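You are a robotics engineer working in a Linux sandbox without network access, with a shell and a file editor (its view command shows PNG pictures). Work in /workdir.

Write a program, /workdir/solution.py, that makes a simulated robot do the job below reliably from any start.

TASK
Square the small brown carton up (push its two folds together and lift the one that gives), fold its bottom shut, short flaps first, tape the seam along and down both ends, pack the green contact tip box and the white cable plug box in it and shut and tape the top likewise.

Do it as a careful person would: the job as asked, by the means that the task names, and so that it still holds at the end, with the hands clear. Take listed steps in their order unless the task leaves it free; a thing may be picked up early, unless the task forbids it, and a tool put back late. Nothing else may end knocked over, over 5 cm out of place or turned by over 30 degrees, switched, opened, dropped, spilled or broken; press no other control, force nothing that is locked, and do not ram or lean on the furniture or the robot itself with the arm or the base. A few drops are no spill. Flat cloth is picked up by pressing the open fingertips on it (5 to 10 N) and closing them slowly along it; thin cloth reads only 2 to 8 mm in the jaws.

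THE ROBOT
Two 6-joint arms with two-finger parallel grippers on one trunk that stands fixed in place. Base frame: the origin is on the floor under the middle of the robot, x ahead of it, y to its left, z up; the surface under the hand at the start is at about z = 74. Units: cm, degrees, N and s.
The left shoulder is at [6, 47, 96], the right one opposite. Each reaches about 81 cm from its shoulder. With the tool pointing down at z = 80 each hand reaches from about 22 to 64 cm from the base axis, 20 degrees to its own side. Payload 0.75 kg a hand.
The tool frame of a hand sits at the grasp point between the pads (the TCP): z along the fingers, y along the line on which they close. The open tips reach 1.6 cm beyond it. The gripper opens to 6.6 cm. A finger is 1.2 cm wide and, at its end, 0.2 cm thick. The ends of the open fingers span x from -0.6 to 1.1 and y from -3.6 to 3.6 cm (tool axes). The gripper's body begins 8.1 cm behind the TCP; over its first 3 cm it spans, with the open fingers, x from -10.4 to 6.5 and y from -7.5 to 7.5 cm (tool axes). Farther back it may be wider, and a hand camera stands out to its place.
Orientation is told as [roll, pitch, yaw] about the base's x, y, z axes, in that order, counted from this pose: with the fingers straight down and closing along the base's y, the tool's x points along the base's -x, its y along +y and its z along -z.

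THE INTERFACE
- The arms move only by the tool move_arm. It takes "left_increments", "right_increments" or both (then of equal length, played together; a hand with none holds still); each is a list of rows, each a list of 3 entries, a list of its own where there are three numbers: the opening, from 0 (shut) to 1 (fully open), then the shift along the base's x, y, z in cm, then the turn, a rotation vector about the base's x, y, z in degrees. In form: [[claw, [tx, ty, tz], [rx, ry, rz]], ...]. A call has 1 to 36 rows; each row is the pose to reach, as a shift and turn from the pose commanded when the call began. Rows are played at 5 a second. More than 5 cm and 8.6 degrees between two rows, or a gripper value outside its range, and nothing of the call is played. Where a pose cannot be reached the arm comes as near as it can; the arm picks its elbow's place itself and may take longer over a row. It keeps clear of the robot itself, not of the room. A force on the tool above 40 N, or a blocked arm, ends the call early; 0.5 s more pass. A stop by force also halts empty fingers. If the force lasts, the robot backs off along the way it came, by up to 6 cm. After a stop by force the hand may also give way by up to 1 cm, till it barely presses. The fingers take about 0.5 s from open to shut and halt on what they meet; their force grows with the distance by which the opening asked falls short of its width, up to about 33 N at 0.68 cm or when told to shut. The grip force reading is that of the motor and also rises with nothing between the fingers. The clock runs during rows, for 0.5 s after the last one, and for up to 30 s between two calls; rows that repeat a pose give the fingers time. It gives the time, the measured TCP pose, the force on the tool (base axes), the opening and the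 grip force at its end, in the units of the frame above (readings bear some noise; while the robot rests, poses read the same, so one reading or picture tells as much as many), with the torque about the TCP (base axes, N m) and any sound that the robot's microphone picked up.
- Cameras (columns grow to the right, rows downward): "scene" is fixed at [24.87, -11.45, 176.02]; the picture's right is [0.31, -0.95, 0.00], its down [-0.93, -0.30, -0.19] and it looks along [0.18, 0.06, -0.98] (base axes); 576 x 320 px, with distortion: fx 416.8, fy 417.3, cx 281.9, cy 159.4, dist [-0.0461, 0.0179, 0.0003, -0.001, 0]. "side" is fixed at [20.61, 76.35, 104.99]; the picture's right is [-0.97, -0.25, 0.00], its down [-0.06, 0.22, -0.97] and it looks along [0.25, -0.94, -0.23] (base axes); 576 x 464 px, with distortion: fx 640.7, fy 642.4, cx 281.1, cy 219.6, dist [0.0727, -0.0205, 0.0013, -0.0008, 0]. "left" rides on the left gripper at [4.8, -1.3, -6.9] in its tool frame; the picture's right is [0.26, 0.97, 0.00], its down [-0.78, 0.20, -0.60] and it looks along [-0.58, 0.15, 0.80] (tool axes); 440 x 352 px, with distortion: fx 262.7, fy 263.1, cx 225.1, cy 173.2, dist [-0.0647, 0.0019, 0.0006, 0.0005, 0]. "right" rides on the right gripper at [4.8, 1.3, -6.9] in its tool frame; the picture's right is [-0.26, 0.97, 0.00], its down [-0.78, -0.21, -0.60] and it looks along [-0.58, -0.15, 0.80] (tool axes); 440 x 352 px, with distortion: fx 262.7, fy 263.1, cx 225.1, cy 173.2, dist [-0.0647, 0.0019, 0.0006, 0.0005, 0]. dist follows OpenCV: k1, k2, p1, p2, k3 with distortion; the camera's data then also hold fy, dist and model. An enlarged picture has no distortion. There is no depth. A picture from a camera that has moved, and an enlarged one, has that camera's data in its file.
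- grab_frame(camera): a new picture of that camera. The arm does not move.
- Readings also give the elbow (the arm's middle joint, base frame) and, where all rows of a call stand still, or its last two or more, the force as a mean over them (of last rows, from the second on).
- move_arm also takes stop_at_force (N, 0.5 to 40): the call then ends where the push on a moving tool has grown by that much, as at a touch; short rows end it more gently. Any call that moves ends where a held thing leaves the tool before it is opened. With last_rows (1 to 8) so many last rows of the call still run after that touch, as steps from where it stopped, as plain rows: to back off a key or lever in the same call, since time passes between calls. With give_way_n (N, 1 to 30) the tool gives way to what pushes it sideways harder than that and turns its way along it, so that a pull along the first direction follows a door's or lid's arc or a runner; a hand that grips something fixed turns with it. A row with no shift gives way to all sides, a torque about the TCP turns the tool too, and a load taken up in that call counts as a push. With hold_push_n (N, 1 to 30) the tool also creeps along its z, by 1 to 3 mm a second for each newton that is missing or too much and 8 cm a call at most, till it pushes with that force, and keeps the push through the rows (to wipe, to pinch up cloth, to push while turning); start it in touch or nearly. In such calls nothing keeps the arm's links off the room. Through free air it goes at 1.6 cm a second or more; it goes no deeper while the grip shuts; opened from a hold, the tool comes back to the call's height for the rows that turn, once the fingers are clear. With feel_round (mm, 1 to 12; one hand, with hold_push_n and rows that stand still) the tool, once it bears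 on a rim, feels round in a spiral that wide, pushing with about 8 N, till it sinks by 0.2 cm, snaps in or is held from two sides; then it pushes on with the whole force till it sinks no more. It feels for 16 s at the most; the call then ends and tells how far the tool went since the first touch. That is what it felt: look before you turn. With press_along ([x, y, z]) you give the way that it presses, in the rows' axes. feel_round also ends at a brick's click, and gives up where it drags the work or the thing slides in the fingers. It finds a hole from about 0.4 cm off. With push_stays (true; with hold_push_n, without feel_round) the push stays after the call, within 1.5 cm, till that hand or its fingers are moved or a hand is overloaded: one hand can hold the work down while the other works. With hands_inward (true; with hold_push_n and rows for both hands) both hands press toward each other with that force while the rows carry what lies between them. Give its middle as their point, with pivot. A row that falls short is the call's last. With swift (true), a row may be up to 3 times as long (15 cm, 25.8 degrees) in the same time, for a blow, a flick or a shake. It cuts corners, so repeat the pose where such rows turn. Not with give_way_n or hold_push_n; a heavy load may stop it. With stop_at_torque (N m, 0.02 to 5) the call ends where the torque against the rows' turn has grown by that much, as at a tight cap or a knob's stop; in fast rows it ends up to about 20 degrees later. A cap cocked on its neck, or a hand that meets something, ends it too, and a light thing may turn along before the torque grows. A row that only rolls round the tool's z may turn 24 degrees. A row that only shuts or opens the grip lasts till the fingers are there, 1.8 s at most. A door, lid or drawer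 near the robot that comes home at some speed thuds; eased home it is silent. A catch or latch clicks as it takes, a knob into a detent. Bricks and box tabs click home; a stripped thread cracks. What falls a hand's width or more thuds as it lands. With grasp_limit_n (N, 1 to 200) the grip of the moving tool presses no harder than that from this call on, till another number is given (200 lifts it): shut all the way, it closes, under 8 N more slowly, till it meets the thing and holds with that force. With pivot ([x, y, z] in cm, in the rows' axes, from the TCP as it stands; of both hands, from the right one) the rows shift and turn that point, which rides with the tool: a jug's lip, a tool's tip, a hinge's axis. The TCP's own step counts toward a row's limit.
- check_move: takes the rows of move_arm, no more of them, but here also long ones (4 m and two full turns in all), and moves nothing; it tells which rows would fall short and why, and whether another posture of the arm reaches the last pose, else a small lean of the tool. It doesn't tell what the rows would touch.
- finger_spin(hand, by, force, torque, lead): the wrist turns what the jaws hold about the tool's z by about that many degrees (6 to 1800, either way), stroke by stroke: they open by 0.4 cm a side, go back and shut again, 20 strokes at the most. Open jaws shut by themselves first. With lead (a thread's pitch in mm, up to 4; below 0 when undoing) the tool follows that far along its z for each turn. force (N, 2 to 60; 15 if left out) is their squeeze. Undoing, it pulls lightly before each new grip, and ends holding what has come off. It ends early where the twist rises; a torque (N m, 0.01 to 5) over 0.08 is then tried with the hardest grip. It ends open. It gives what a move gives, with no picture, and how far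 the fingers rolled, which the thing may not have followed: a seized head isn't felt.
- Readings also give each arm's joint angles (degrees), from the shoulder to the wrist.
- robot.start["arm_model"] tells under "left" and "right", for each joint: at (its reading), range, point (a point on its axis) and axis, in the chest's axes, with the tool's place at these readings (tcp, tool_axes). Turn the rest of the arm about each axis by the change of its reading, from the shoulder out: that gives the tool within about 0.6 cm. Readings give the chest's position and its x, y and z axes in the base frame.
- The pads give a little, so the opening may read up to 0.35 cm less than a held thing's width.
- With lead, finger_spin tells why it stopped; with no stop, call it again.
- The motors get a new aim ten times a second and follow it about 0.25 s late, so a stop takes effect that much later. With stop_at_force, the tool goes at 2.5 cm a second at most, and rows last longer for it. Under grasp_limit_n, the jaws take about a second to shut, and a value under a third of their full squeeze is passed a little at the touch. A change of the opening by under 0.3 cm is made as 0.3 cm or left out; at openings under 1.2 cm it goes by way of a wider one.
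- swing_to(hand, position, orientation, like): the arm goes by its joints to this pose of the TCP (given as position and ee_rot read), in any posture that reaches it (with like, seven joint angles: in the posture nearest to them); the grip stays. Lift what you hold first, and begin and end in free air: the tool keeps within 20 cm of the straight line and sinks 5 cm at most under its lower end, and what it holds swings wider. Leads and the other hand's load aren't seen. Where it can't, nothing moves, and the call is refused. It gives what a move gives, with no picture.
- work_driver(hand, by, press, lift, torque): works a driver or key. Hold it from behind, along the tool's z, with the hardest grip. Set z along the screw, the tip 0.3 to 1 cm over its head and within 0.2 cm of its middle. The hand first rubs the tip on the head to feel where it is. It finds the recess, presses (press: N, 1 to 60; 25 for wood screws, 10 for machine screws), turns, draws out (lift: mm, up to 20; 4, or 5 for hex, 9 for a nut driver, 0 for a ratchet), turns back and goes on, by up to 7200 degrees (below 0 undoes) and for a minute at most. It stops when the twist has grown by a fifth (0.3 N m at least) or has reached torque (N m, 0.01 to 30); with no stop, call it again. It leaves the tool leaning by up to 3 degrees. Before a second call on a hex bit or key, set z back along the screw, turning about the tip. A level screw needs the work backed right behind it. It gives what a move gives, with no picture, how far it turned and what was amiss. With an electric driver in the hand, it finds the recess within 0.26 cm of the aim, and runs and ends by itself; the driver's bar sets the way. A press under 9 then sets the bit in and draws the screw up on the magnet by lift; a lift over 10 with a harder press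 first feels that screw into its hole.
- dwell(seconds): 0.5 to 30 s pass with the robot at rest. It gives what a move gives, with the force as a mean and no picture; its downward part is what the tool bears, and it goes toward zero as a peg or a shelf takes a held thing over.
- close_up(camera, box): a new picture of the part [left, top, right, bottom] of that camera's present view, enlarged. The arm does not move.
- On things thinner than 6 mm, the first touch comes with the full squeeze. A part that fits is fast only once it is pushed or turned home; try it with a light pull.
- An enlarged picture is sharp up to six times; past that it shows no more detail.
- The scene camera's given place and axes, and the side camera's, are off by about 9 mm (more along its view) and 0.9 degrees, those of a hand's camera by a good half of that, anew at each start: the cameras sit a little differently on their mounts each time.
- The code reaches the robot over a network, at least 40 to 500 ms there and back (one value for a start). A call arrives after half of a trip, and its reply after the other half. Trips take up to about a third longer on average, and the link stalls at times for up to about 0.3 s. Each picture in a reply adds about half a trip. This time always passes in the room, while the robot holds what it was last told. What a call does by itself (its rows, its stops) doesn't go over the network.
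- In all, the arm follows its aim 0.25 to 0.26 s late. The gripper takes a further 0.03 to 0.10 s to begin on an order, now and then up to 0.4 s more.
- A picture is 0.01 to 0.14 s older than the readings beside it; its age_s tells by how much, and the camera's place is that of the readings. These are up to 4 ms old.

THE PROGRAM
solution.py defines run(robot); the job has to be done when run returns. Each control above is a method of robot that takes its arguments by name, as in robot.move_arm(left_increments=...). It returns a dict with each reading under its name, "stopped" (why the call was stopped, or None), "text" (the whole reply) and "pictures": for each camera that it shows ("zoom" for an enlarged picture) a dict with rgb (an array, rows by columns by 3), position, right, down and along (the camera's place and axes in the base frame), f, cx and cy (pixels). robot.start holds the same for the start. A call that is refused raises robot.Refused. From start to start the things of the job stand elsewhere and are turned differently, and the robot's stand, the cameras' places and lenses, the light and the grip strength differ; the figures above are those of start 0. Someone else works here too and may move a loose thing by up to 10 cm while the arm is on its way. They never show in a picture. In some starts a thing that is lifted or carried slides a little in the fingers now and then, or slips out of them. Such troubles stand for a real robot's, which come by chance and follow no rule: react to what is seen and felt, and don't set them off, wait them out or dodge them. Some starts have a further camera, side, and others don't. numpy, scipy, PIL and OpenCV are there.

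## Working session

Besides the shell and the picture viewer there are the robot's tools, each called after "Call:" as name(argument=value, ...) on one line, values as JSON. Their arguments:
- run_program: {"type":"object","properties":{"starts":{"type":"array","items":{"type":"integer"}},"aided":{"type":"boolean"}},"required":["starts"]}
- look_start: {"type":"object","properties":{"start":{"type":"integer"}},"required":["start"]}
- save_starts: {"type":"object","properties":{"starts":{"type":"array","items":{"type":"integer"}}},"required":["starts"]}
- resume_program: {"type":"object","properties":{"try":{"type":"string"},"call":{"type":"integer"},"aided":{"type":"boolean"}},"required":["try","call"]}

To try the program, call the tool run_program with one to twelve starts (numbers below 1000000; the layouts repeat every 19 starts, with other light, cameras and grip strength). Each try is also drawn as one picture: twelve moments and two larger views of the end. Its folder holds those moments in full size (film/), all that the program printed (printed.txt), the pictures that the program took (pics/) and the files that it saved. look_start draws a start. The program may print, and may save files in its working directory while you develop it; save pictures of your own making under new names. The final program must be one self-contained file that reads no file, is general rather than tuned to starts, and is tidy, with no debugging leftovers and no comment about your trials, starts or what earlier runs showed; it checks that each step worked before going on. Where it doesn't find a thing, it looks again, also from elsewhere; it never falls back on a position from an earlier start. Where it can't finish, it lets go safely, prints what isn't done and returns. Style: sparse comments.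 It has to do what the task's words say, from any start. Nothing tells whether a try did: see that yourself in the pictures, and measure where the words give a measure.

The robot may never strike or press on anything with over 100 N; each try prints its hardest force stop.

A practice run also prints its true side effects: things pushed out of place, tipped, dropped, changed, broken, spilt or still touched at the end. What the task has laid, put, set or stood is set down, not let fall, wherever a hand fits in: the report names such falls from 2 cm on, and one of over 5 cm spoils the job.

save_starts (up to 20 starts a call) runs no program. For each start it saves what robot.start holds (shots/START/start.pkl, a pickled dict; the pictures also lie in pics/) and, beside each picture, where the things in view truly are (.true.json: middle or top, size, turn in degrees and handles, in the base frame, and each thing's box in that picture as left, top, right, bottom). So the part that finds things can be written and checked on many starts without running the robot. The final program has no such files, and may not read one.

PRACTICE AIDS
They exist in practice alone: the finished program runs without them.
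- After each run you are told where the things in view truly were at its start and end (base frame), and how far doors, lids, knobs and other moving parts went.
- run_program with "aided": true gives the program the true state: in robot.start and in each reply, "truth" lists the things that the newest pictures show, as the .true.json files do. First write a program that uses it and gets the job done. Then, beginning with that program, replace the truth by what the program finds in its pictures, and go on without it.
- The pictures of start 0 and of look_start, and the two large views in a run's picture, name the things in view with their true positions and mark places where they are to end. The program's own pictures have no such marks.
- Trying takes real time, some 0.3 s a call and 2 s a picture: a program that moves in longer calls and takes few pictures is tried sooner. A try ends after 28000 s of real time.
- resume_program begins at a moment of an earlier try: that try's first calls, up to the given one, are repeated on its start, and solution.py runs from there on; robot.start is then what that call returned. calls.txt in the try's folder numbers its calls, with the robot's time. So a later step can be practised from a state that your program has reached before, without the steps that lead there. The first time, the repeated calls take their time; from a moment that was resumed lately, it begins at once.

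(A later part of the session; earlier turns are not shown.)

```bash
cd /workdir && cat src/c_eye.py && cat src/dev_head.py
```

```text
# ---------------------------------------------------------------- seeing

PER_CM = 3
MAP = np.dstack(np.meshgrid(np.arange(10, 85, 1 / PER_CM), np.arange(-95, 55, 1 / PER_CM), 0, indexing="ij"))


def block(x, y, z):
    return vec(*[(i, j, k) for i in x for j in y for k in z])


def drum(radius, z):
    return vec(*[radius * heading(angle) + k * Z for angle in range(0, 360, 15) for k in z])


def footprint(solids, border=0.0, origin=MAP[0, 0], shape=MAP.shape[:2]):
    """Mask on the map of convex solids seen from above."""
    mask = np.zeros(shape, np.uint8)
    for corners in solids:
        pixels = (corners - origin)[:, 1::-1] * PER_CM * 16
        cv2.fillConvexPoly(mask, cv2.convexHull(pixels.astype(np.int32)), 1, shift=4)
    return cv2.distanceTransform(1 - mask, cv2.DIST_L2, 3) <= border * PER_CM


def stencil(solids, border=0.0):
    """Footprint about the origin, to be slid over the map."""
    reach = int(np.linalg.norm(np.vstack(solids)[:, :2], axis=1).max() + border + 1)
    return footprint(solids, border, vec(-reach, -reach, 0), (2 * reach * PER_CM + 1,) * 2)


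def share(mask, shape):
    """For each place on the map, how much of the stencil the mask covers."""
    return cv2.filter2D(mask.astype(np.float32), -1, (shape / shape.sum()).astype(np.float32), borderType=cv2.BORDER_CONSTANT)


class View:
    """A picture and the place of the camera that took it."""

    def __init__(self, picture):
        self.rgb = picture["rgb"]
        self.axes = np.column_stack([picture[k] for k in ("right", "down", "along")])
        self.position = vec(*picture["position"])
        self.focal = vec(picture["f"], picture.get("fy") or picture["f"])
        self.middle = vec(picture["cx"], picture["cy"])
        self.bend = np.zeros(5) if picture.get("dist") is None else vec(*picture["dist"])
        self.size = self.rgb.shape[1::-1]

    @cached_property
    def colours(self):
        return Colours(self.rgb)

    def moved(self, R, position):
        view = copy(self)
        view.axes, view.position = R @ self.axes, position
        return view

    def slopes_of(self, points):
        local = (points - self.position) @ self.axes
        return local[..., :2] / np.maximum(local[..., 2:], 1)

    def slopes_at(self, pixels):
        flat = (pixels - self.middle) / self.focal
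        return cv2.undistortPoints(flat.reshape(-1, 1, 2), np.eye(3), self.bend).reshape(flat.shape)

    def project(self, points):
        flat = self.slopes_of(points)
        r2 = np.minimum((flat ** 2).sum(axis=-1, keepdims=True), 2)
        return self.middle + self.focal * flat * (1 + self.bend[0] * r2 + self.bend[1] * r2 ** 2)

    def scale(self, point):
        return self.focal[0] / max((point - self.position) @ self.axes[:, 2], 1)

    def from_above(self, height):
        """Colours of the picture, laid out on the map at this height."""
        return Colours(sample(self.rgb, self.project(MAP + height * Z)))

    def fill(self, solids):
        """Mask of convex solids, each given by its corners."""
        mask = np.zeros(self.size[::-1], np.uint8)
        for corners in solids:
            cv2.fillConvexPoly(mask, cv2.convexHull((self.project(corners) * 16).astype(np.int32)), 1, shift=4)
        return mask > 0

    def match(self, solids, rays):
        """For each ray, the two corners (numbered through all solids) of the outline's nearest side."""
        gaps, ends, first = [], [], 0
        for corners in solids:
            seen = self.slopes_of(corners)
            hull = cv2.convexHull(seen.astype(np.float32), returnPoints=False)[:, 0]
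            sides = np.column_stack([hull, np.roll(hull, -1)])
            normals = (seen[sides[:, 1]] - seen[hull])[:, ::-1] * vec(1, -1)
            outside = (rays @ normals.T - (seen[hull] * normals).sum(axis=1)) / np.linalg.norm(normals, axis=1)
            gaps.append(outside.max(axis=1))
            ends.append(first + sides[outside.argmax(axis=1)])
            first += len(corners)
        return np.array(ends)[np.argmin(gaps, axis=0), np.arange(len(rays))]

    def misses(self, solids, rays, ends):
        """How far the rays pass outside their sides of the outline, in units of what can be expected."""
        corners = np.vstack(solids)
        a, b = self.slopes_of(corners)[ends.T]
        normals = (b - a)[:, ::-1] * vec(1, -1)
        depth = np.linalg.norm(corners[ends].mean(axis=1) - self.position, axis=1)
        return ((rays - a) * normals).sum(axis=1) / np.linalg.norm(normals, axis=1) / np.hypot(0.6 / self.focal[0], 0.08 / depth)

    def rim(self, colour, solids, slack):
        """Rays to where a thing of that colour, near these solids, borders on the table."""
        scale = self.scale(solids[0].mean(axis=0))
        core = self.fill(solids)
        near = cv2.distanceTransform((~core).astype(np.uint8), cv2.DIST_L2, 3) < slack * scale
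        parts = [part for part in blobs(closed(getattr(self.colours, colour) & near, 5))
                 if (part & core).sum() > 0.1 * part.sum() > 0.6 * scale ** 2]
        steps = np.linspace(-4, 4, 17)
        found = [np.zeros((0, 2))]
        for part in parts:
            line = max(cv2.findContours(part.astype(np.uint8), cv2.RETR_EXTERNAL, cv2.CHAIN_APPROX_NONE)[0], key=len)
            line = line[:, 0].astype(float)
            out = (np.roll(line, -4, axis=0) - np.roll(line, 4, axis=0))[:, ::-1] * vec(-1, 1)
            out /= np.linalg.norm(out, axis=1, keepdims=True) + 1e-9
            across = line[:, None] + steps[:, None] * out[:, None]
            hues = sample(self.colours.hue, across)
            contrast = np.median(self.colours.hue[part], axis=0) - hues[:, -1]
            share = np.einsum("nsc,nc->ns", hues - hues[:, -1:], contrast) / ((contrast ** 2).sum(axis=1)[:, None] + 1e-9)
            crossing = np.clip(2 * np.maximum.accumulate(share[:, ::-1], axis=1) - 0.5, 0, 1).sum(axis=1) / 2
            on_table = sample(self.colours.blue.astype(np.float32), across[:, -1:])[:, 0] > 0.9
            found.append((line + (crossing - 4.25)[:, None] * out)[on_table & (crossing > 1) & (crossing < 7.5)])
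        found = np.vstack(found)
        return self.slopes_at(found[::max(4, int(1.5 * scale))]) if len(found) > 15 else np.zeros((0, 2))


def sample(image, pixels):
    return cv2.remap(image, pixels.astype(np.float32), None, cv2.INTER_LINEAR)


class Colours:
    """Masks of the colours, with the light balanced on the blue table top."""

    def __init__(self, rgb):
        smooth = cv2.GaussianBlur(rgb.astype(np.float32), (0, 0), 0.8)
        r, g, b = cv2.split(smooth)
        table = smooth[(b > 1.35 * r + 8) & (b > 1.1 * g) & (b < 1.6 * g)]
        if len(table) > 1000:
            smooth *= np.float32([89, 120, 156]) / np.median(table, axis=0)
            r, g, b = cv2.split(smooth)
        warmth = (r - b) / (r + b + 20)
        redness = (r - g) / (r + g + 20)
        self.hue = smooth / (r + g + b + 10)[..., None]
        self.light = np.maximum(np.maximum(r, g), b)
        self.green = (g - np.maximum(r, b)) / (g + 20) > 0.08
        self.blue = (warmth < -0.13) & (b > g) & (b > 55)
        self.red = (redness > 0.18) & (g - b < 0.22 * (r - g))
        self.orange = (warmth > 0.37) & (redness > 0.1) & ~self.red
        self.fiery = self.red | self.orange
        self.brown = (warmth > 0.13) & (warmth < 0.4) & (redness > 0.03) & (r > 70) & ~self.red
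        self.white = (np.abs(warmth) < 0.1) & (self.light > 150) & ~self.green


def blobs(mask, clean=3):
    """Masks of the connected parts, largest first."""
    mask = cv2.morphologyEx(mask.astype(np.uint8), cv2.MORPH_OPEN, np.ones((clean, clean), np.uint8))
    _, labels, stats, _ = cv2.connectedComponentsWithStats(mask)
    return [labels == 1 + i for i in np.argsort(-stats[1:, cv2.CC_STAT_AREA])[:20]]


def closed(mask, size):
    disc = cv2.getStructuringElement(cv2.MORPH_ELLIPSE, (size, size))
    return cv2.morphologyEx(mask.astype(np.uint8), cv2.MORPH_CLOSE, disc) > 0


def on_table(place, height=0.0):
    return vec(place[0], place[1], TABLE + height)


class Thing:
    """Something made of convex solids. Its place is x, y and yaw, then any angles that its shape has."""

    def __init__(self, name, colour, *solids):
        self.name, self.colour, self.solids = name, colour, solids
        self.size = np.ptp(np.vstack(solids), axis=0)

    def shape(self):
        return self.solids

    def at(self, place):
        return [corners @ rot(Z, place[2]).T + on_table(place) for corners in self.shape(*place[3:])]


def turned(corners, axis, angle, about):
    return (corners - about) @ rot(axis, angle).T + about


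class Sleeve(Thing):
    """The carton lying on a long wall, from flat to square; its place is the middle of that wall."""

    def shape(self, angle=2):
        bottom, right, left, top, near_fold, far_fold = self.solids
        shift = 17 * vec(cos(angle) - cos(2), 0, sin(angle) - sin(2))
        return (bottom, turned(right, -Y, angle - 2, vec(12.15, 0, BOARD)), turned(left, -Y, angle - 2, vec(-11.95, 0, BOARD)),
                top + shift, near_fold, far_fold + shift)


class Carton(Thing):
    """The standing carton; x runs along it to the robot's right, y across it away from the robot."""

    def shape(self, far, near, short):
        top = self.size[2] * Z
        long_flap, short_flap = block((-11.85, 11.85), (8.5, 8.85), (0, 8.5)), block((12, 12.35), (-8.3, 8.3), (0, 8.3))
        flaps = [turned(long_flap, X, far, 8.5 * Y), turned(long_flap, X, near, 8.5 * Y) * vec(1, -1, 1),
                 turned(short_flap, -Y, short, 12 * X), turned(short_flap, -Y, short, 12 * X) * vec(-1, 1, 1)]
        return [self.solids[0]] + [flap + top for flap in flaps]


def panel(x, half, z):
    return vec(*[(i, j, h + k) for i, h in zip(x, z) for j in (-half, half) for k in (0, BOARD)])


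FLAT = Sleeve("flat carton", "brown",
              panel((-11.65, 12), 13.65, (0, 0)), panel((12.3, 28.7), 13.37, (0, 0.6)),
              panel((-11.7, 4.7), 13.37, (0.3, 0.95)), panel((5, 28.92), 13.73, (0.95, 1)),
              block((-12.07, 0), (-5, 5), (0, 0.67)), block((17, 29.32), (-5, 5), (0.6, 1.35)))
UPTURNED = Carton("carton", "brown", block((-12.35, 12.35), (-8.85, 8.85), (0, 18.65)))
UPRIGHT = Carton("carton", "brown", block((-12.35, 12.35), (-8.85, 8.85), (0, 10.7)))
GREEN_BOX = Thing("green contact tip box", "green", block((-4.96, 4.96), (-2.48, 2.48), (0, 3.48)))
WHITE_BOX = Thing("white cable plug box", "white", block((-6.27, 6.27), (-2.79, 2.79), (0, 4.5)))
GUN = Thing("tape gun", "fiery", drum(5.3, (0.5, 5.3)), block((-18.4, -5.6), (-3.9, -1.7), (1.2, 4.6)))


def fit_outlines(scene, start, spread, colours, slack):
    """Settings for which the outlines of the solids lie on the rims seen.

    scene(settings) gives a list of views and, for each colour, a list of solids.
    Returns the settings, how unsure each is, and the share of the rims that fit.
    """
    def misses(x):
        views, models = scene(x)
        return np.concatenate([(x - start) / spread] + [views[i].misses(models[k], rays, ends[i, k]) for (i, k), rays in rims.items()])

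    def weighed(x):
        found = misses(x)
        found[len(x):] *= np.sqrt(1 / (1 + (found[len(x):] / width) ** 2))
        return found

    x, rims = start, {}
    for width in (12, 6, 3, 2, 2):
        views, models = scene(x)
        if width in (12, 3):
            rims = {(i, k): view.rim(colour, model, slack if width == 12 else 1.5)
                    for i, view in enumerate(views) for k, (colour, model) in enumerate(zip(colours, models))}
            rims = {key: rays for key, rays in rims.items() if len(rays)}
        ends = {(i, k): views[i].match(models[k], rays) for (i, k), rays in rims.items()}
        fit = least_squares(weighed, x, max_nfev=8)
        x = fit.x
    fitting = np.abs(misses(x)[len(x):]) < 3
    return x, np.sqrt(np.diag(np.linalg.inv(fit.jac.T @ fit.jac))), fitting.sum() / (len(fitting) + 1)


def spot(view, thing, yaws, near=None):
    """Rough place of a thing, where a patch of its colour and shape lies on the table."""
    angles = () if near is None else near[3:]
    colours = view.from_above(TABLE + 0.6 * np.vstack(thing.shape(*angles))[:, 2].max())
    inside = getattr(colours, thing.colour)
    best, top = None, 0.55
    for yaw in yaws:
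        solids = thing.at((0, 0, yaw, *angles))
        around = stencil(solids, 2.5)
        core = np.pad(stencil(solids), (len(around) - len(stencil(solids))) // 2)
        score = share(inside, core) + share(0.4 * colours.blue - 0.6 * inside, around & ~core)
        if near is not None:
            score[np.linalg.norm(MAP[..., :2] - near[:2], axis=2) > 16] = 0
        if score.max() > top:
            best, top = vec(*MAP.reshape(-1, 3)[score.argmax()][:2], yaw, *angles), score.max()
    return best


class Eyes:
    """The cameras, placed where they truly are."""

    def __init__(self, arms):
        self.arms = arms
        self.corrections = {name: np.zeros(6) for name in ("left", "right", "scene")}
        self.overhead = "scene", View(arms.robot.start["pictures"]["scene"]), None

    def shoot(self, camera, box=None):
        """A view as the robot reports it, with the joints of the arm that carries the camera."""
        if box is None:
            picture = self.arms.robot.grab_frame(camera=camera)["pictures"][camera]
        else:
            picture = self.arms.robot.close_up(camera=camera, box=box)["pictures"]["zoom"]
        view, hand = View(picture), getattr(self.arms, camera, None)
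        if hand is None:
            return camera, view, None
        tool = hand.reading
        return camera, view.moved(tool.R.T, (view.position - tool.p) @ tool.R), hand.motors

    def place(self, shot):
        camera, view, motors = shot
        correction = self.corrections[camera]
        view = view.moved(from_rotvec(correction[:3]), view.position + correction[3:])
        if motors is None:
            return view
        hand = getattr(self.arms, camera)
        tool = hand.pose_of(motors + hand.offsets)
        return view.moved(tool.R, tool.p + tool.R @ view.position)

    def view(self, camera):
        return self.place(self.shoot(camera))

    def shoot_round(self, solids, border=5.0):
        """An enlarged overhead picture of these solids."""
        whole, corners = self.place(self.overhead), np.vstack(solids)
        pixels = whole.project(corners)
        border *= whole.scale(corners.mean(axis=0))
        low = np.clip(pixels.min(axis=0) - border, 0, vec(*whole.size) - 30)
        high = np.clip(pixels.max(axis=0) + border, low + 30, whole.size)
        return self.shoot("scene", [int(v) for v in (*low, *high)])

    def locate(self, thing, guess, views):
        """Exact place of a thing that lies near the guess, or None."""
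        spread = vec(3, 3, 12, 12, 12, 12)[:len(guess)]
        place, unsure, fitting = fit_outlines(lambda x: (views, [thing.at(x)]), guess, spread, [thing.colour], 3)
        return place if fitting > 0.7 and unsure[:2].max() < 0.2 and unsure[2] < 1.5 else None

    def calibrate(self, shots, places):
        """Find the joint offsets and camera mounts that explain all outlines of the things at once."""
        def scene(x):
            self.arms.left.offsets, self.arms.right.offsets = x[:6], x[6:12]
            self.corrections = dict(zip(self.corrections, x[12:30].reshape(3, 6)))
            return [self.place(shot) for shot in shots], [thing.at(p) for thing, p in zip(places, x[30:].reshape(-1, 3))]

        spread = np.concatenate([[0.3, 0.25, 0.25, 1, 0.75, 1] * 2, [0.15, 0.15, 0.15, 0.12, 0.12, 0.2] * 2,
                                 [0.25, 0.25, 0.25, 0.25, 0.25, 0.45], [10] * 3 * len(places)])
        x, unsure, fitting = fit_outlines(scene, np.concatenate([np.zeros(30), *places.values()]), spread,
                                          [thing.colour for thing in places], 5)
        scene(x)
        places.update(zip(places, x[30:].reshape(-1, 3)))
        return fitting > 0.93 and unsure[[0, 1, 2, 3, 4, 6, 7, 8, 9, 10]].max() < 0.2


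# ---- dev
import json, pickle, base64, time, traceback, zlib
np.set_printoptions(precision=2, suppress=True, linewidth=200)
MOCK=globals().get('MOCK',False)
def log(*a):
    open('log.txt','a').write(' '.join(f'{x:.2f}' if isinstance(x,(float,np.floating)) else str(x) for x in a)+'\n')
class Spy:
    "counts calls, logs odd replies"
    def __init__(s,robot,n=0): s.r=robot; s.n=n; s.start=robot.start; s.Refused=robot.Refused; s.truth=robot.start.get('truth'); s.last={}
    def __getattr__(s,name):
        if name.startswith('__'): raise AttributeError(name)
        def f(**kw):
            try: r=getattr(s.r,name)(**kw)
            except s.r.Refused as e:
                log('  refused',name,str(e)[:200]); s.n+=1; raise
            s.n+=1
            if r.get('truth'): s.truth=r['truth']
            if name in('move_arm','swing_to','dwell'):
                s.last=r
                extra=[l for l in r['text'].split('\n') if l and not l.startswith(('clock','left_','right_','chest','left joints','right joints','stops so far'))]
                if extra: log('  >>',s.n,' | '.join(extra)[:200])
            return r
        return f
def things(t):
    if isinstance(t,dict): t=t.get('things',t)
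    return {x['name'].replace('small brown carton','c').replace(' bottom flap','B').replace(' top flap','T').replace(' wall','W').replace('c ','').strip():x for x in t or []}
def tell(t,skip=('shirt','cloth','leaflet','box','gun','rag','towel','inside')):
    T=things(t); W=[T[n]['now'] if n!='backW' else 180-T[n]['now'] for n in ('leftW','rightW','backW') if n in T]
    return (f'W{W[0]:.1f} ' if W else '')+' '.join(f"{n}:{x['now']:.0f}" if 'now' in x else f"{n}:{x.get('centre',x.get('top'))} y{x.get('yaw')} t{x.get('tilt')}" for n,x in sorted(T.items()) if not any(k in n for k in skip) and abs(x.get('now',2))>1.5 and n[-1]!='W')
JOB=None
def errs(h): return f"{h.name[0]}{h.at.p-h.goal.p}"
def probe(tag,pic=False,cam='scene'):
    r=JOB.arms.robot
    if pic: r.grab_frame(camera=cam)
    log('  ',r.n,tag,errs(JOB.left),errs(JOB.right),tell(r.truth) if pic else '')
_travel=Arms.travel
def _travel2(self,paths,*a,**k):
    _travel(self,paths,*a,**k)
    for h in paths:
        d=np.abs(h.q-h.motors-h.offsets).max()
        if d>4: log('  !! posture',self.robot.n,h.name,h.q,h.motors)
Arms.travel=_travel2
_cal=Eyes.calibrate
def _cal2(self,shots,places):
    pickle.dump({'shots':[(s[0],{k:v for k,v in s[1].__dict__.items() if k!='colours'},s[2]) for s in shots],'places':list(places.values())},open('cal.pkl','wb'))
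    ok=_cal(self,shots,places); log('  cal',ok,len(shots),self.arms.left.offsets,self.arms.right.offsets); return ok
Eyes.calibrate=_cal2
TN={'flat carton':'c','tape gun':'red tape gun'}
_loc=Eyes.locate
def _loc2(self,thing,guess,views,*a,**k):
    p=_loc(self,thing,guess,views,*a,**k); t=things(self.arms.robot.truth).get(TN.get(thing.name,thing.name)); e=''
    if t and p is not None and 'centre' in t:
        c=vec(*t['centre'])+(rot(Z,t['yaw'])@vec(3.45,1.07,0) if thing is GUN else 0); e=np.r_[p[:2]-c[:2],wrap(p[2]-t['yaw'],180)]
    log('  see',self.arms.robot.n,thing.name[:5],p if p is not None else f'None near {guess}',e); return p
Eyes.locate=_loc2
NAMED={n:v for n,v in globals().items() if isinstance(v,Thing)}
def dump(job):
    hs=[{k:(tuple(v) if isinstance(v,Pose) else v) for k,v in h.__dict__.items()} for h in (job.left,job.right)]
    o=job.eyes.overhead[1]; o={k:(v[:1,:1] if k=='rgb' else v) for k,v in o.__dict__.items() if k!='colours'}
    inv={v:n for n,v in NAMED.items()}
    d={k:v for k,v in job.__dict__.items() if k not in('arms','eyes','left','right','places')}
    return zlib.compress(pickle.dumps((hs,job.eyes.corrections,o,{inv[t]:p for t,p in job.places.items()},d,job.arms.robot.n)))
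def restore(robot,b):
    hs,cor,o,pl,d,n=pickle.loads(zlib.decompress(b)); job=Job.__new__(Job); job.floor=95; job.__dict__.update(d); job.places={NAMED[k]:v for k,v in pl.items()}
    A=job.arms=Arms.__new__(Arms); A.robot=Spy(robot,n); A.heard=''
    for x in hs:
        h=Hand.__new__(Hand); h.__dict__.update({k:(Pose(*v) if k in('reading','command','goal') else v) for k,v in x.items()}); setattr(A,h.name,h); setattr(job,h.name,h)
    E=job.eyes=Eyes.__new__(Eyes); E.arms=A; E.corrections=cor; v=View.__new__(View); v.__dict__.update(o); E.overhead=('scene',v,None); return job
def mark(name):
    open(f'state_{name}.bin','wb').write(dump(JOB)); log('MARK',name,JOB.arms.robot.n)
def run(robot):
    global JOB
    JOB=restore(robot,base64.b64decode(STATE)) if STATE else Job(Spy(robot))
    try:
        for i,s in enumerate(STEPS):
            t0=time.process_time(); eval(s if "(" in s else s+"()",globals(),{n:getattr(JOB,n) for n in dir(JOB)})
            mark(''.join(c for c in s if c.isalnum() or c=='_'))
            if s=='survey': log('  lay',JOB.edge,JOB.flat_place,JOB.work_place,JOB.pack_place)
    except Exception as e: log('FAILED',traceback.format_exc()[-500:] if not isinstance(e,Trouble) else str(e))
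if MOCK:
    _gl=Job.glance
    Job.glance=lambda self,thing,*h: _gl(self,thing,*h) if thing in BOXES and not STATE else True
def F():
    r=JOB.arms.robot.last; return f" F l{vec(*r['left_ft_force']).round()} r{vec(*r['right_ft_force']).round()}"
def rec(tag=''):
    r=JOB.arms.robot.last
    for h in (JOB.left,JOB.right):
        q=h.solve(h.command,h.motors)
        if q is not None: open('dq.txt','a').write(json.dumps([h.name,str(tag),(q-h.motors).tolist(),h.motors.tolist(),list(r[h.name+'_ft_force']),list(r[h.name+'_moment']),h.lag.tolist()])+'\n')
```

```bash
cd /workdir; cat dev/env.py; ls runs | tail -20
```

```text
import glob,json,pickle,re,sys
for _f in sorted(glob.glob('/workdir/src/[a-z]_*.py')): exec(open(_f).read())
from PIL import Image
np.set_printoptions(precision=2, suppress=True, linewidth=200)
def load(f):
    p=json.load(open(f.replace('.png','.json')))
    p={k:(np.array(v) if isinstance(v,list) else v) for k,v in p.items()}
    p['rgb']=np.array(Image.open(f).convert('RGB')); return p
def tr(i):
    T={}
    for f in glob.glob(f'/workdir/shots/{i%19}/pics/000_*.true.json'):
        t=json.load(open(f)); t=t if isinstance(t,list) else t['things']
        for x in t: T[x['name']]=x
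    return T
def draw(view,solids,col=(255,255,0),im=None):
    im=view.rgb.copy() if im is None else im
    for c in solids: cv2.polylines(im,[cv2.convexHull((view.project(c)*16).astype(np.int32))],True,col,1,cv2.LINE_AA,4)
    return im
def sheet(ims,cols,f='/workdir/m1.png',s=1):
    ims=[cv2.resize(i,None,fx=s,fy=s,interpolation=cv2.INTER_AREA) for i in ims]
    h=max(i.shape[0] for i in ims); w=max(i.shape[1] for i in ims); W=np.zeros((h*((len(ims)+cols-1)//cols),w*cols,3),np.uint8)
    for k,i in enumerate(ims): W[k//cols*h:k//cols*h+i.shape[0],k%cols*w:k%cols*w+i.shape[1]]=i
    cv2.imwrite(f,W[...,::-1])
S0=pickle.load(open('/workdir/shots/0/start.pkl','rb')); HL,HR=Hand('left',S0),Hand('right',S0)
def flat(T):
    "front wall centre and yaw of the flat carton from truth"
    n='small brown carton'
    if n in T: return vec(*T[n]['centre'][:2],T[n]['yaw'])
    ax=[T[k]['axis'] for k in (n+' back bottom flap',) if k in T]+[[-T[k]['axis'][1],T[k]['axis'][0]] for k in (n+' back wall',) if k in T]
    yaw=bearing(np.mean([a[:2] for a in ax],0)); return vec(*(vec(*T[n+' back wall']['centre'])-17*heading(yaw))[:2],yaw)
040_start8
041_start0
041_start11
041_start13
041_start8
042_start0
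042_start11
042_start13
043_start0
043_start13
043_start3
044_start0
045_start0
046_start0
047_start0
048_start0
049_start0
050_start0
051_start0
052_start0
```

```bash
cd /workdir && for r in 050 051 052; do echo == $r; cut -c1-190 runs/${r}_start0/log.txt | head -32; done; diff <(sed -n '/def at_near_fold/,/def square_up/p' runs/051_start0/solution.py) <(sed -n '/def at_near_fold/,/def square_up/p' src/d_job.py) | head -80
```

```text
== 050
  see 79 flat  [ 42.39  -5.85 -89.46] [ 0.29 -0.35 -0.46]
10 ('s', 20, 0)  | 15,-15 W2.1 t4 lz0.57 r[-0.69 -0.22] | 22,-22 W2.0 t5 lz0.58 r[-0.66  0.09]
  see 93 flat  [ 42.2   -4.89 -89.34] [ 0.1  -0.19 -0.34]
13 ('cup', 14, 0)  | 16,-16 W2.1 t4 lz0.42 r[-0.96  0.03] | 18,-23 W2.1 t5 lz0.51 r[-0.95  0.15]
  see 109 flat  [ 42.63  -5.17 -90.15] [ 0.33 -0.37 -0.15]
13 ('s', 20, -0.25)  | 13,-9 W2.0 t4 lz0.04 r[-0.3   0.02] | 19,-15 W2.0 t4 lz0.11 r[-0.23  0.09]
  see 125 flat  [ 42.23  -5.   -90.09] [ 0.23 -0.3  -0.09]
13 ('s', 5, -0.1)  | 14,-14 W2.0 t4 lz0.41 r[-0.73  0.13] | 20,-22 W2.0 t5 lz0.41 r[-0.67  0.27]
  see 141 flat  [ 42.41  -5.25 -90.42] [ 0.11 -0.35 -0.42]
13 ('s', 20, 0.25)  | 13,-9 W6.5 t2 lz0.09 r[-0.14  0.18] | 18,-16 W13.7 t0 lz0.06 r[0.02 0.35]
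  see 157 flat  [ 42.44  -5.05 -90.65] [ 0.14 -0.35 -0.65]
16 ('s', 12, 0)  | 13,-15 W2.1 t4 lz0.49 r[-0.66 -0.26] | 21,-21 W2.1 t5 lz0.48 r[-0.62 -0.09]
  see 171 flat  [ 42.48  -4.82 -90.97] [ 0.18 -0.32  0.03]
7 ('s', 12, 0)  | 14,-11 W2.0 t4 lz0.01 r[-0.51 -0.03] | 19,-19 W2.0 t5 lz0.06 r[-0.51  0.21]
  see 186 flat  [ 42.15  -4.84 -91.06] [-0.05 -0.24 -0.06]
13 ('cup', 14, 0.35)  | 12,-14 W2.0 t4 lz0.55 r[-0.56 -0.02] | 17,-22 W2.0 t5 lz0.54 r[-0.5   0.14]
  see 202 flat  [ 42.18  -4.25 -91.11] [-0.02 -0.15 -0.11]
13 ('cup', 30, 0)  | 16,-14 W2.0 t4 lz0.03 r[-0.62 -0.32] | 19,-16 W16.2 t0 lz0.08 r[-0.16  0.01]
  see 216 flat  [ 42.11  -5.35 -91.36] [ 0.11 -0.25 -0.36]
  see 219 flat  [ 42.03  -5.34 -91.57] [ 0.03 -0.24 -0.57]
13 ('s', -10, -0.2)  | 14,-12 W11.7 t0 lz0.07 r[-0.09 -0.04] | 17,-18 W14.1 t0 lz0.07 r[-0.04  0.12]
MARK exp 232
== 051
  see 79 flat  [ 42.13  -5.79 -89.55   2.3 ] [ 0.03 -0.29 -0.55]
   85 2  F l[-9. 14. 17.] r[-5. -4.  1.] l[-0.11 -0.05  0.07] r[0.12 0.82 0.07] W2.0 c:[42.2, -4.5, 74.2] y-89.0 t0
   87 8  F l[-4. 12. 11.] r[-0. -7. -4.] l[ 0.2  -0.34  0.1 ] r[ 0.07  0.72 -0.17] W2.0 c:[41.8, -4.6, 74.6] y-89.0 t2
   89 18  F l[-3. 12. 10.] r[  0. -12.  -3.] l[ 0.26 -0.48  0.08] r[ 0.14  0.21 -0.24] W2.0 c:[42.0, -4.6, 75.4] y-89.0 t6
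   91 32  F l[-4. 11. 11.] r[-0. -9. -3.] l[ 0.26 -0.48  0.08] r[ 0.09  0.28 -0.36] W29.3 c:[42.0, -4.8, 74.2] y-89.0 t0
   93 50  F l[ 7. -3.  3.] r[ -6. -10.   4.] l[ 0.2  -0.31  0.1 ] r[ 0.14  0.21 -0.21] W47.4 c:[42.0, -4.6, 74.3] y-89.0 t1
   95 70  F l[ 3.  4. 12.] r[ -3. -11.  10.] l[ 0.25 -0.11  0.19] r[0.2  0.12 0.05] W67.6 c:[42.0, -4.4, 74.4] y-89.0 t1
   98 free l[-0.12  0.29 -0.51] r[ 0.06  0.01 -0.16] W13.6 c:[42.2, -4.6, 74.2] y-89.0 t0
  see 99 flat  None near [ 42.13  -4.99 -89.55  25.  ] 
  see 100 flat  [ 42.25  -4.84 -89.86  13.94] [ 0.05 -0.24 -0.86]
  see 103 flat  [ 42.24  -4.95 -90.11  13.63] [ 0.04 -0.35 -1.11]
   108 18.634093258618595  F l[-4. 11. 10.] r[-0. -2. -4.] l[ 0.07 -0.3   0.1 ] r[-0.77  1.06 -0.39] W20.6 c:[42.2, -3.7, 74.2] y-90.0 t0
   110 37.72556994396395  F l[ 6. -2.  3.] r[ 0. -2. -4.] l[-0.02 -0.36  0.01] r[-0.5   0.77 -0.41] W35.5 c:[42.3, -3.8, 74.5] y-90.0 t2
   112 56.8170466293093  F l[ 5. -0.  4.] r[ 1. -2. -4.] l[-0.02 -0.27  0.2 ] r[-0.53  0.31 -0.75] W48.3 c:[42.2, -3.7, 75.2] y-90.0 t3
   114 75.90852331465464  F l[ 0.  7. 15.] r[ -6. -11.   5.] l[0.07 0.1  0.19] r[ 0.2  -0.14 -0.64] W69.6 c:[42.4, -3.5, 75.1] y-89.0 t2
  >> 115 stopped in row 4 (right hand): the held thing left the tool; the commanded pose is now the measured one
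   118 over F l[ 3. -1. -3.] r[-5. -6.  2.] l[ 0.09 -0.19  0.85] r[-0.65 -0.03 -1.54] W24.7 c:[42.3, 6.3, 74.2] y-91.0 t0
   121 free l[ 0.14 -0.3   0.8 ] r[0.25 0.08 0.48] W24.7 c:[42.3, 6.3, 74.2] y-91.0 t0
  see 122 flat  None near [ 42.24  -4.15 -90.11  88.  ] 
  see 123 flat  None near [ 42.24  -4.15 -90.11  88.  ] 
  see 126 flat  None near [ 42.  -8. -90.  88.] 
  see 134 flat  None near [ 42.33  -8.67 -90.    88.  ] 
FAILED cannot find the flat carton
== 052
  see 79 flat  [ 42.26  -5.85 -89.6    2.57] [ 0.16 -0.35 -0.6 ]
   85 2  F l[-8. 13. 18.] r[-5. -3.  1.] l[ 0.06 -0.12  0.03] r[0.1  0.82 0.03] W2.0 c:[42.1, -4.6, 74.2] y-89.0 t0
   87 8  F l[-9. 15. 16.] r[ 0. -1. -4.] l[ 0.09 -0.14  0.03] r[ 0.11  1.34 -0.02] W2.0 c:[42.1, -4.5, 74.2] y-89.0 t0
   89 18  F l[-7. 13. 11.] r[-0. -1. -3.] l[ 0.03 -0.63  0.1 ] r[ 0.06  1.55 -0.09] W2.0 c:[42.0, -5.0, 74.2] y-89.0 t0
   91 32  F l[-7. 14. 11.] r[-0.  0. -3.] l[-0.04 -0.69  0.05] r[-0.22  1.48 -0.29] W2.0 c:[42.0, -5.0, 74.2] y-89.0 t0
   93 55  F l[ 6. -4.  2.] r[-6. -5. -1.] l[ 0.   -0.48  0.17] r[-0.33  0.99 -0.4 ] W2.0 c:[42.1, -5.0, 74.2] y-89.0 t0
   95 74  F l[ 2.  1. 12.] r[-6. -7. -1.] l[ 0.03 -0.21  0.24] r[-0.62  0.96 -0.93] W2.0 c:[42.1, -5.0, 74.2] y-89.0 t0
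   98 free l[-0.28  0.22 -0.53] r[-0.08  0.06 -0.21] W2.0 c:[42.1, -5.0, 74.2] y-89.0 t0
  see 99 flat  None near [ 42.26  -5.05 -89.6   19.  ] 
  see 100 flat  [ 42.14  -5.22 -89.34   2.56] [ 0.04 -0.22 -0.34]
  see 103 flat  [ 42.17  -5.21 -89.23   1.91] [ 0.07 -0.21 -0.23]
   109 2  F l[-7. 14. 14.] r[-4. -3.  1.] l[ 0.   -0.11  0.02] r[-0.14  0.77 -0.02] W2.0 c:[42.1, -4.0, 74.2] y-89.0 t0
   111 8  F l[-6. 12. 13.] r[-1. -1. -3.] l[ 0.09 -0.27  0.1 ] r[-0.09  1.25  0.04] W2.0 c:[42.1, -3.9, 74.2] y-89.0 t0
   113 18  F l[-6. 11.  8.] r[-0. -1. -4.] l[-0.06 -0.64  0.08] r[-0.24  1.56 -0.1 ] W2.0 c:[42.0, -4.3, 74.2] y-89.0 t0
   115 32  F l[-1.  8. 11.] r[ 2.  0. -3.] l[-0.1  -0.69  0.  ] r[-0.24  1.51 -0.25] W2.0 c:[42.1, -4.4, 74.2] y-89.0 t0
   117 55  F l[ 7. -5.  2.] r[-5. -4. -1.] l[-0.03 -0.53  0.21] r[-0.47  1.04 -0.42] W2.0 c:[42.1, -4.4, 74.2] y-89.0 t0
   119 74  F l[ 2.  2. 12.] r[-5. -6. -0.] l[-0.05 -0.19  0.23] r[-0.56  0.9  -0.81] W2.0 c:[42.1, -4.4, 74.2] y-89.0 t0
   122 free l[-0.29  0.18 -0.49] r[ 0.07  0.08 -0.18] W2.0 c:[42.1, -4.4, 74.2] y-89.0 t0
  see 123 flat  None near [ 42.16  -4.41 -89.23  19.  ] 
  see 124 flat  [ 42.16  -4.6  -89.4    2.45] [ 0.06 -0.2  -0.4 ]
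  see 126 flat  None near [ 42.16  -4.6  -89.4    2.45] 
  see 127 flat  [ 42.15  -4.63 -89.33   2.11] [ 0.05 -0.23 -0.33]
   130 drag l[-0.3   0.33 -0.34] r[-0.27  0.25  0.09] 
  see 132 flat  None near [ 42.    -6.12 -90.     2.11] 
  see 133 flat  [ 42.07  -5.75 -89.26   2.27] [ 0.07 -0.25 -0.26]
  see 136 flat  [ 42.18  -5.77 -89.12   2.32] [ 0.18 -0.27 -0.12]
   144 2  F l[-8. 11. 21.] r[-4. -2.  1.] l[-0.32  0.45  0.05] r[-0.21  0.79 -0.24] W2.0 c:[42.0, -4.4, 74.2] y-89.0 t0
   146 8  F l[-10.  14.  19.] r[-0. -1. -4.] l[-0.32  0.45  0.05] r[-0.09  1.29  0.02] W2.0 c:[42.0, -4.3, 74.2] y-89.0 t0
   148 18  F l[-7. 12. 13.] r[-1. -2. -4.] l[-0.32  0.31  0.06] r[-0.11  1.53 -0.04] W2.0 c:[42.0, -4.3, 74.2] y-89.0 t0
   150 32  F l[-6. 11.  9.] r[ 1. -1. -4.] l[-0.35  0.19  0.03] r[-0.21  1.43 -0.18] W2.0 c:[42.0, -4.3, 74.2] y-89.0 t0
   152 55  F l[ 4. -1.  2.] r[-5. -5. -1.] l[-0.26 -0.13  0.12] r[-0.39  1.08 -0.44] W2.0 c:[42.0, -4.5, 74.2] y-89.0 t0
   154 74  F l[-3.  6. 12.] r[-6. -6. -1.] l[-0.25 -0.01  0.27] r[-0.61  0.84 -0.87] W2.0 c:[42.0, -4.5, 74.2] y-89.0 t0
10c10
<         return on_table((x, y), 1 + 17 * sin(angle) - angle / 150) + (12.3 + 17 * cos(angle)) * heading(yaw)
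---
>         return on_table((x, y), 0.7 + 17 * sin(angle)) + (12.4 + 17 * cos(angle)) * heading(yaw)
16c16
<         return Pose(self.far_fold(angle) + back * heading(yaw) + up * Z - R @ vec(-0.6, 0, 0.8), R, 5.0)
---
>         return Pose(self.far_fold(angle) + back * heading(yaw) + (up + 0.3 - angle / 150) * Z - R @ vec(-0.6, 0, 0.8), R, 5.0)
18,21c18,24
<     def round_far_fold(self, angle, back=0.0, opening=3.6):
<         """The fold lies between the right fingers, on the lower one."""
<         R = aim(self.places[FLAT][2] + 180, 38, 90)
<         return Pose(self.far_fold(angle) + R @ vec(0, 1.5 * np.sign(R[2, 1]), -0.8 - back), R, opening)
---
>     def round_far_fold(self, angle, back=0.0):
>         """One right finger lies behind the fold; the other comes to bear on the top wall."""
>         yaw = self.places[FLAT][2]
>         R = aim(yaw + 180, 38, 90)
>         depth, opening = (np.interp(angle, (35, 80), ends) for ends in ((1.3, 2.2), (6, 3.6)))
>         tip = self.far_fold(angle) - depth * (Z + heading(yaw) / np.tan(np.radians(max(angle, 52))))
>         return Pose(tip + R @ vec(0, opening / 2 * np.sign(R[2, 1]), -TIP - back), R, opening)
24,25c27,28
<         """Push the two folds together and lift the far one."""
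<         along = heading(self.places[FLAT][2])
---
>         """Push the two folds together and lift the far one. Returns the angle reached."""
>         along, reached = heading(self.places[FLAT][2]), self.places[FLAT][3]
27,33c30,35
<             force = np.interp(angle, (2, 10, 30, 50, 90), (6, 11, 12, 9, 7))
<             chord = unit((24 + 17 * cos(angle)) * along + 17 * sin(angle) * Z)
<             push = {self.left: (0.7 * force * along - 4 * Z, TIP * Z), self.right: (-force * chord, TIP * Z)}
<             if self.arms.move({self.left: [self.at_near_fold(angle)] * 2, self.right: [far_hand(angle)] * 2}, 1.2, push=push):
<                 break
<             probe(f"{angle} {F()}", True, 'side')
<             if (self.right.at.p - self.right.goal.p) @ along > 1.7:
---
>             force = np.interp(angle, (2, 10, 30, 50, 90), (6, 11, 12, 9, 5))
>             down = np.interp(angle, (0, 75, 92), (0, 4, 11))
>             push = {self.left: (0.7 * force * along - 4 * Z, TIP * Z), self.right: (-force * along - down * Z, TIP * Z)}
>             stopped = self.arms.press({self.left: self.at_near_fold(angle), self.right: far_hand(angle)}, push)
>             probe(f"{angle:.0f} {F()}", True, 'side')
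>             if stopped or (self.right.at.p - self.right.goal.p) @ along > 1.7:
35c37,38
<         return angle
---
>             reached = angle
>         return reached
47c50
<         self.approach(FLAT, lambda: {left: [near(0, 2, 5), near(0), near(70)], right: [far(0, 3, 5), far(0), far(70)]}, 82)
---
>         self.approach(FLAT, lambda: {left: [near(0, 2, 5), near(0), near(80)], right: [far(0, 3, 5), far(0), far(80)]}, 82)
52,53c55,56
<         reached = self.raise_walls(far, (2, 8, 18, 32, 50, 70))
<         rest = max(2, reached - 45)
---
>         reached = self.raise_walls(far, (2, 8, 18, 32, 55, 74))
>         rest = max(2, reached - 55)
64c67
<             return {left: [near(angle, 4, 5), near(angle), near(90)], right: [far(angle, 7, OPEN), far(angle), far(90), far(138)]}
---
>             return {left: [near(angle, 4, 5), near(angle), near(90)], right: [far(angle, 7), far(angle), far(90), far(138)]}
69,70c72,73
<         self.arms.move({right: [far(angle, 2, OPEN), far(angle, 0, OPEN)]}, 1.2)
<         if self.raise_walls(far, np.linspace(angle + 5, 95, 5)) > 90:
---
>         self.arms.move({right: far(angle)}, 1.2)
>         if self.raise_walls(far, np.linspace(angle + 5, 97, 5)) > 90:
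72,74c75,79
<             self.arms.move({right: [far(angle) for angle in (110, 125, 138, 138)]}, 1.0, push={right: (-7 * Z - 3 * along, TIP * Z)})
<             probe("over" + F(), True, 'side')
<             self.arms.move({right: [far(angle, 0.5, 5) for angle in (125, 110, 95, 85)]}, 1.2)
---
>             for angle, force in ((107, 3.5), (120, 2), (130, 1), (137, 0)):
>                 self.arms.press({right: far(angle)}, {right: (-10 * Z - force * along, TIP * Z)})
>                 probe("over" + F(), True, 'side')
>             for angle in (120, 100, 90):
>                 self.arms.press({right: far(angle, 0.8)}, None)
76c81
<         self.arms.move({left: backed(left.goal, 3), right: backed(right.goal, 8, OPEN)})
---
```

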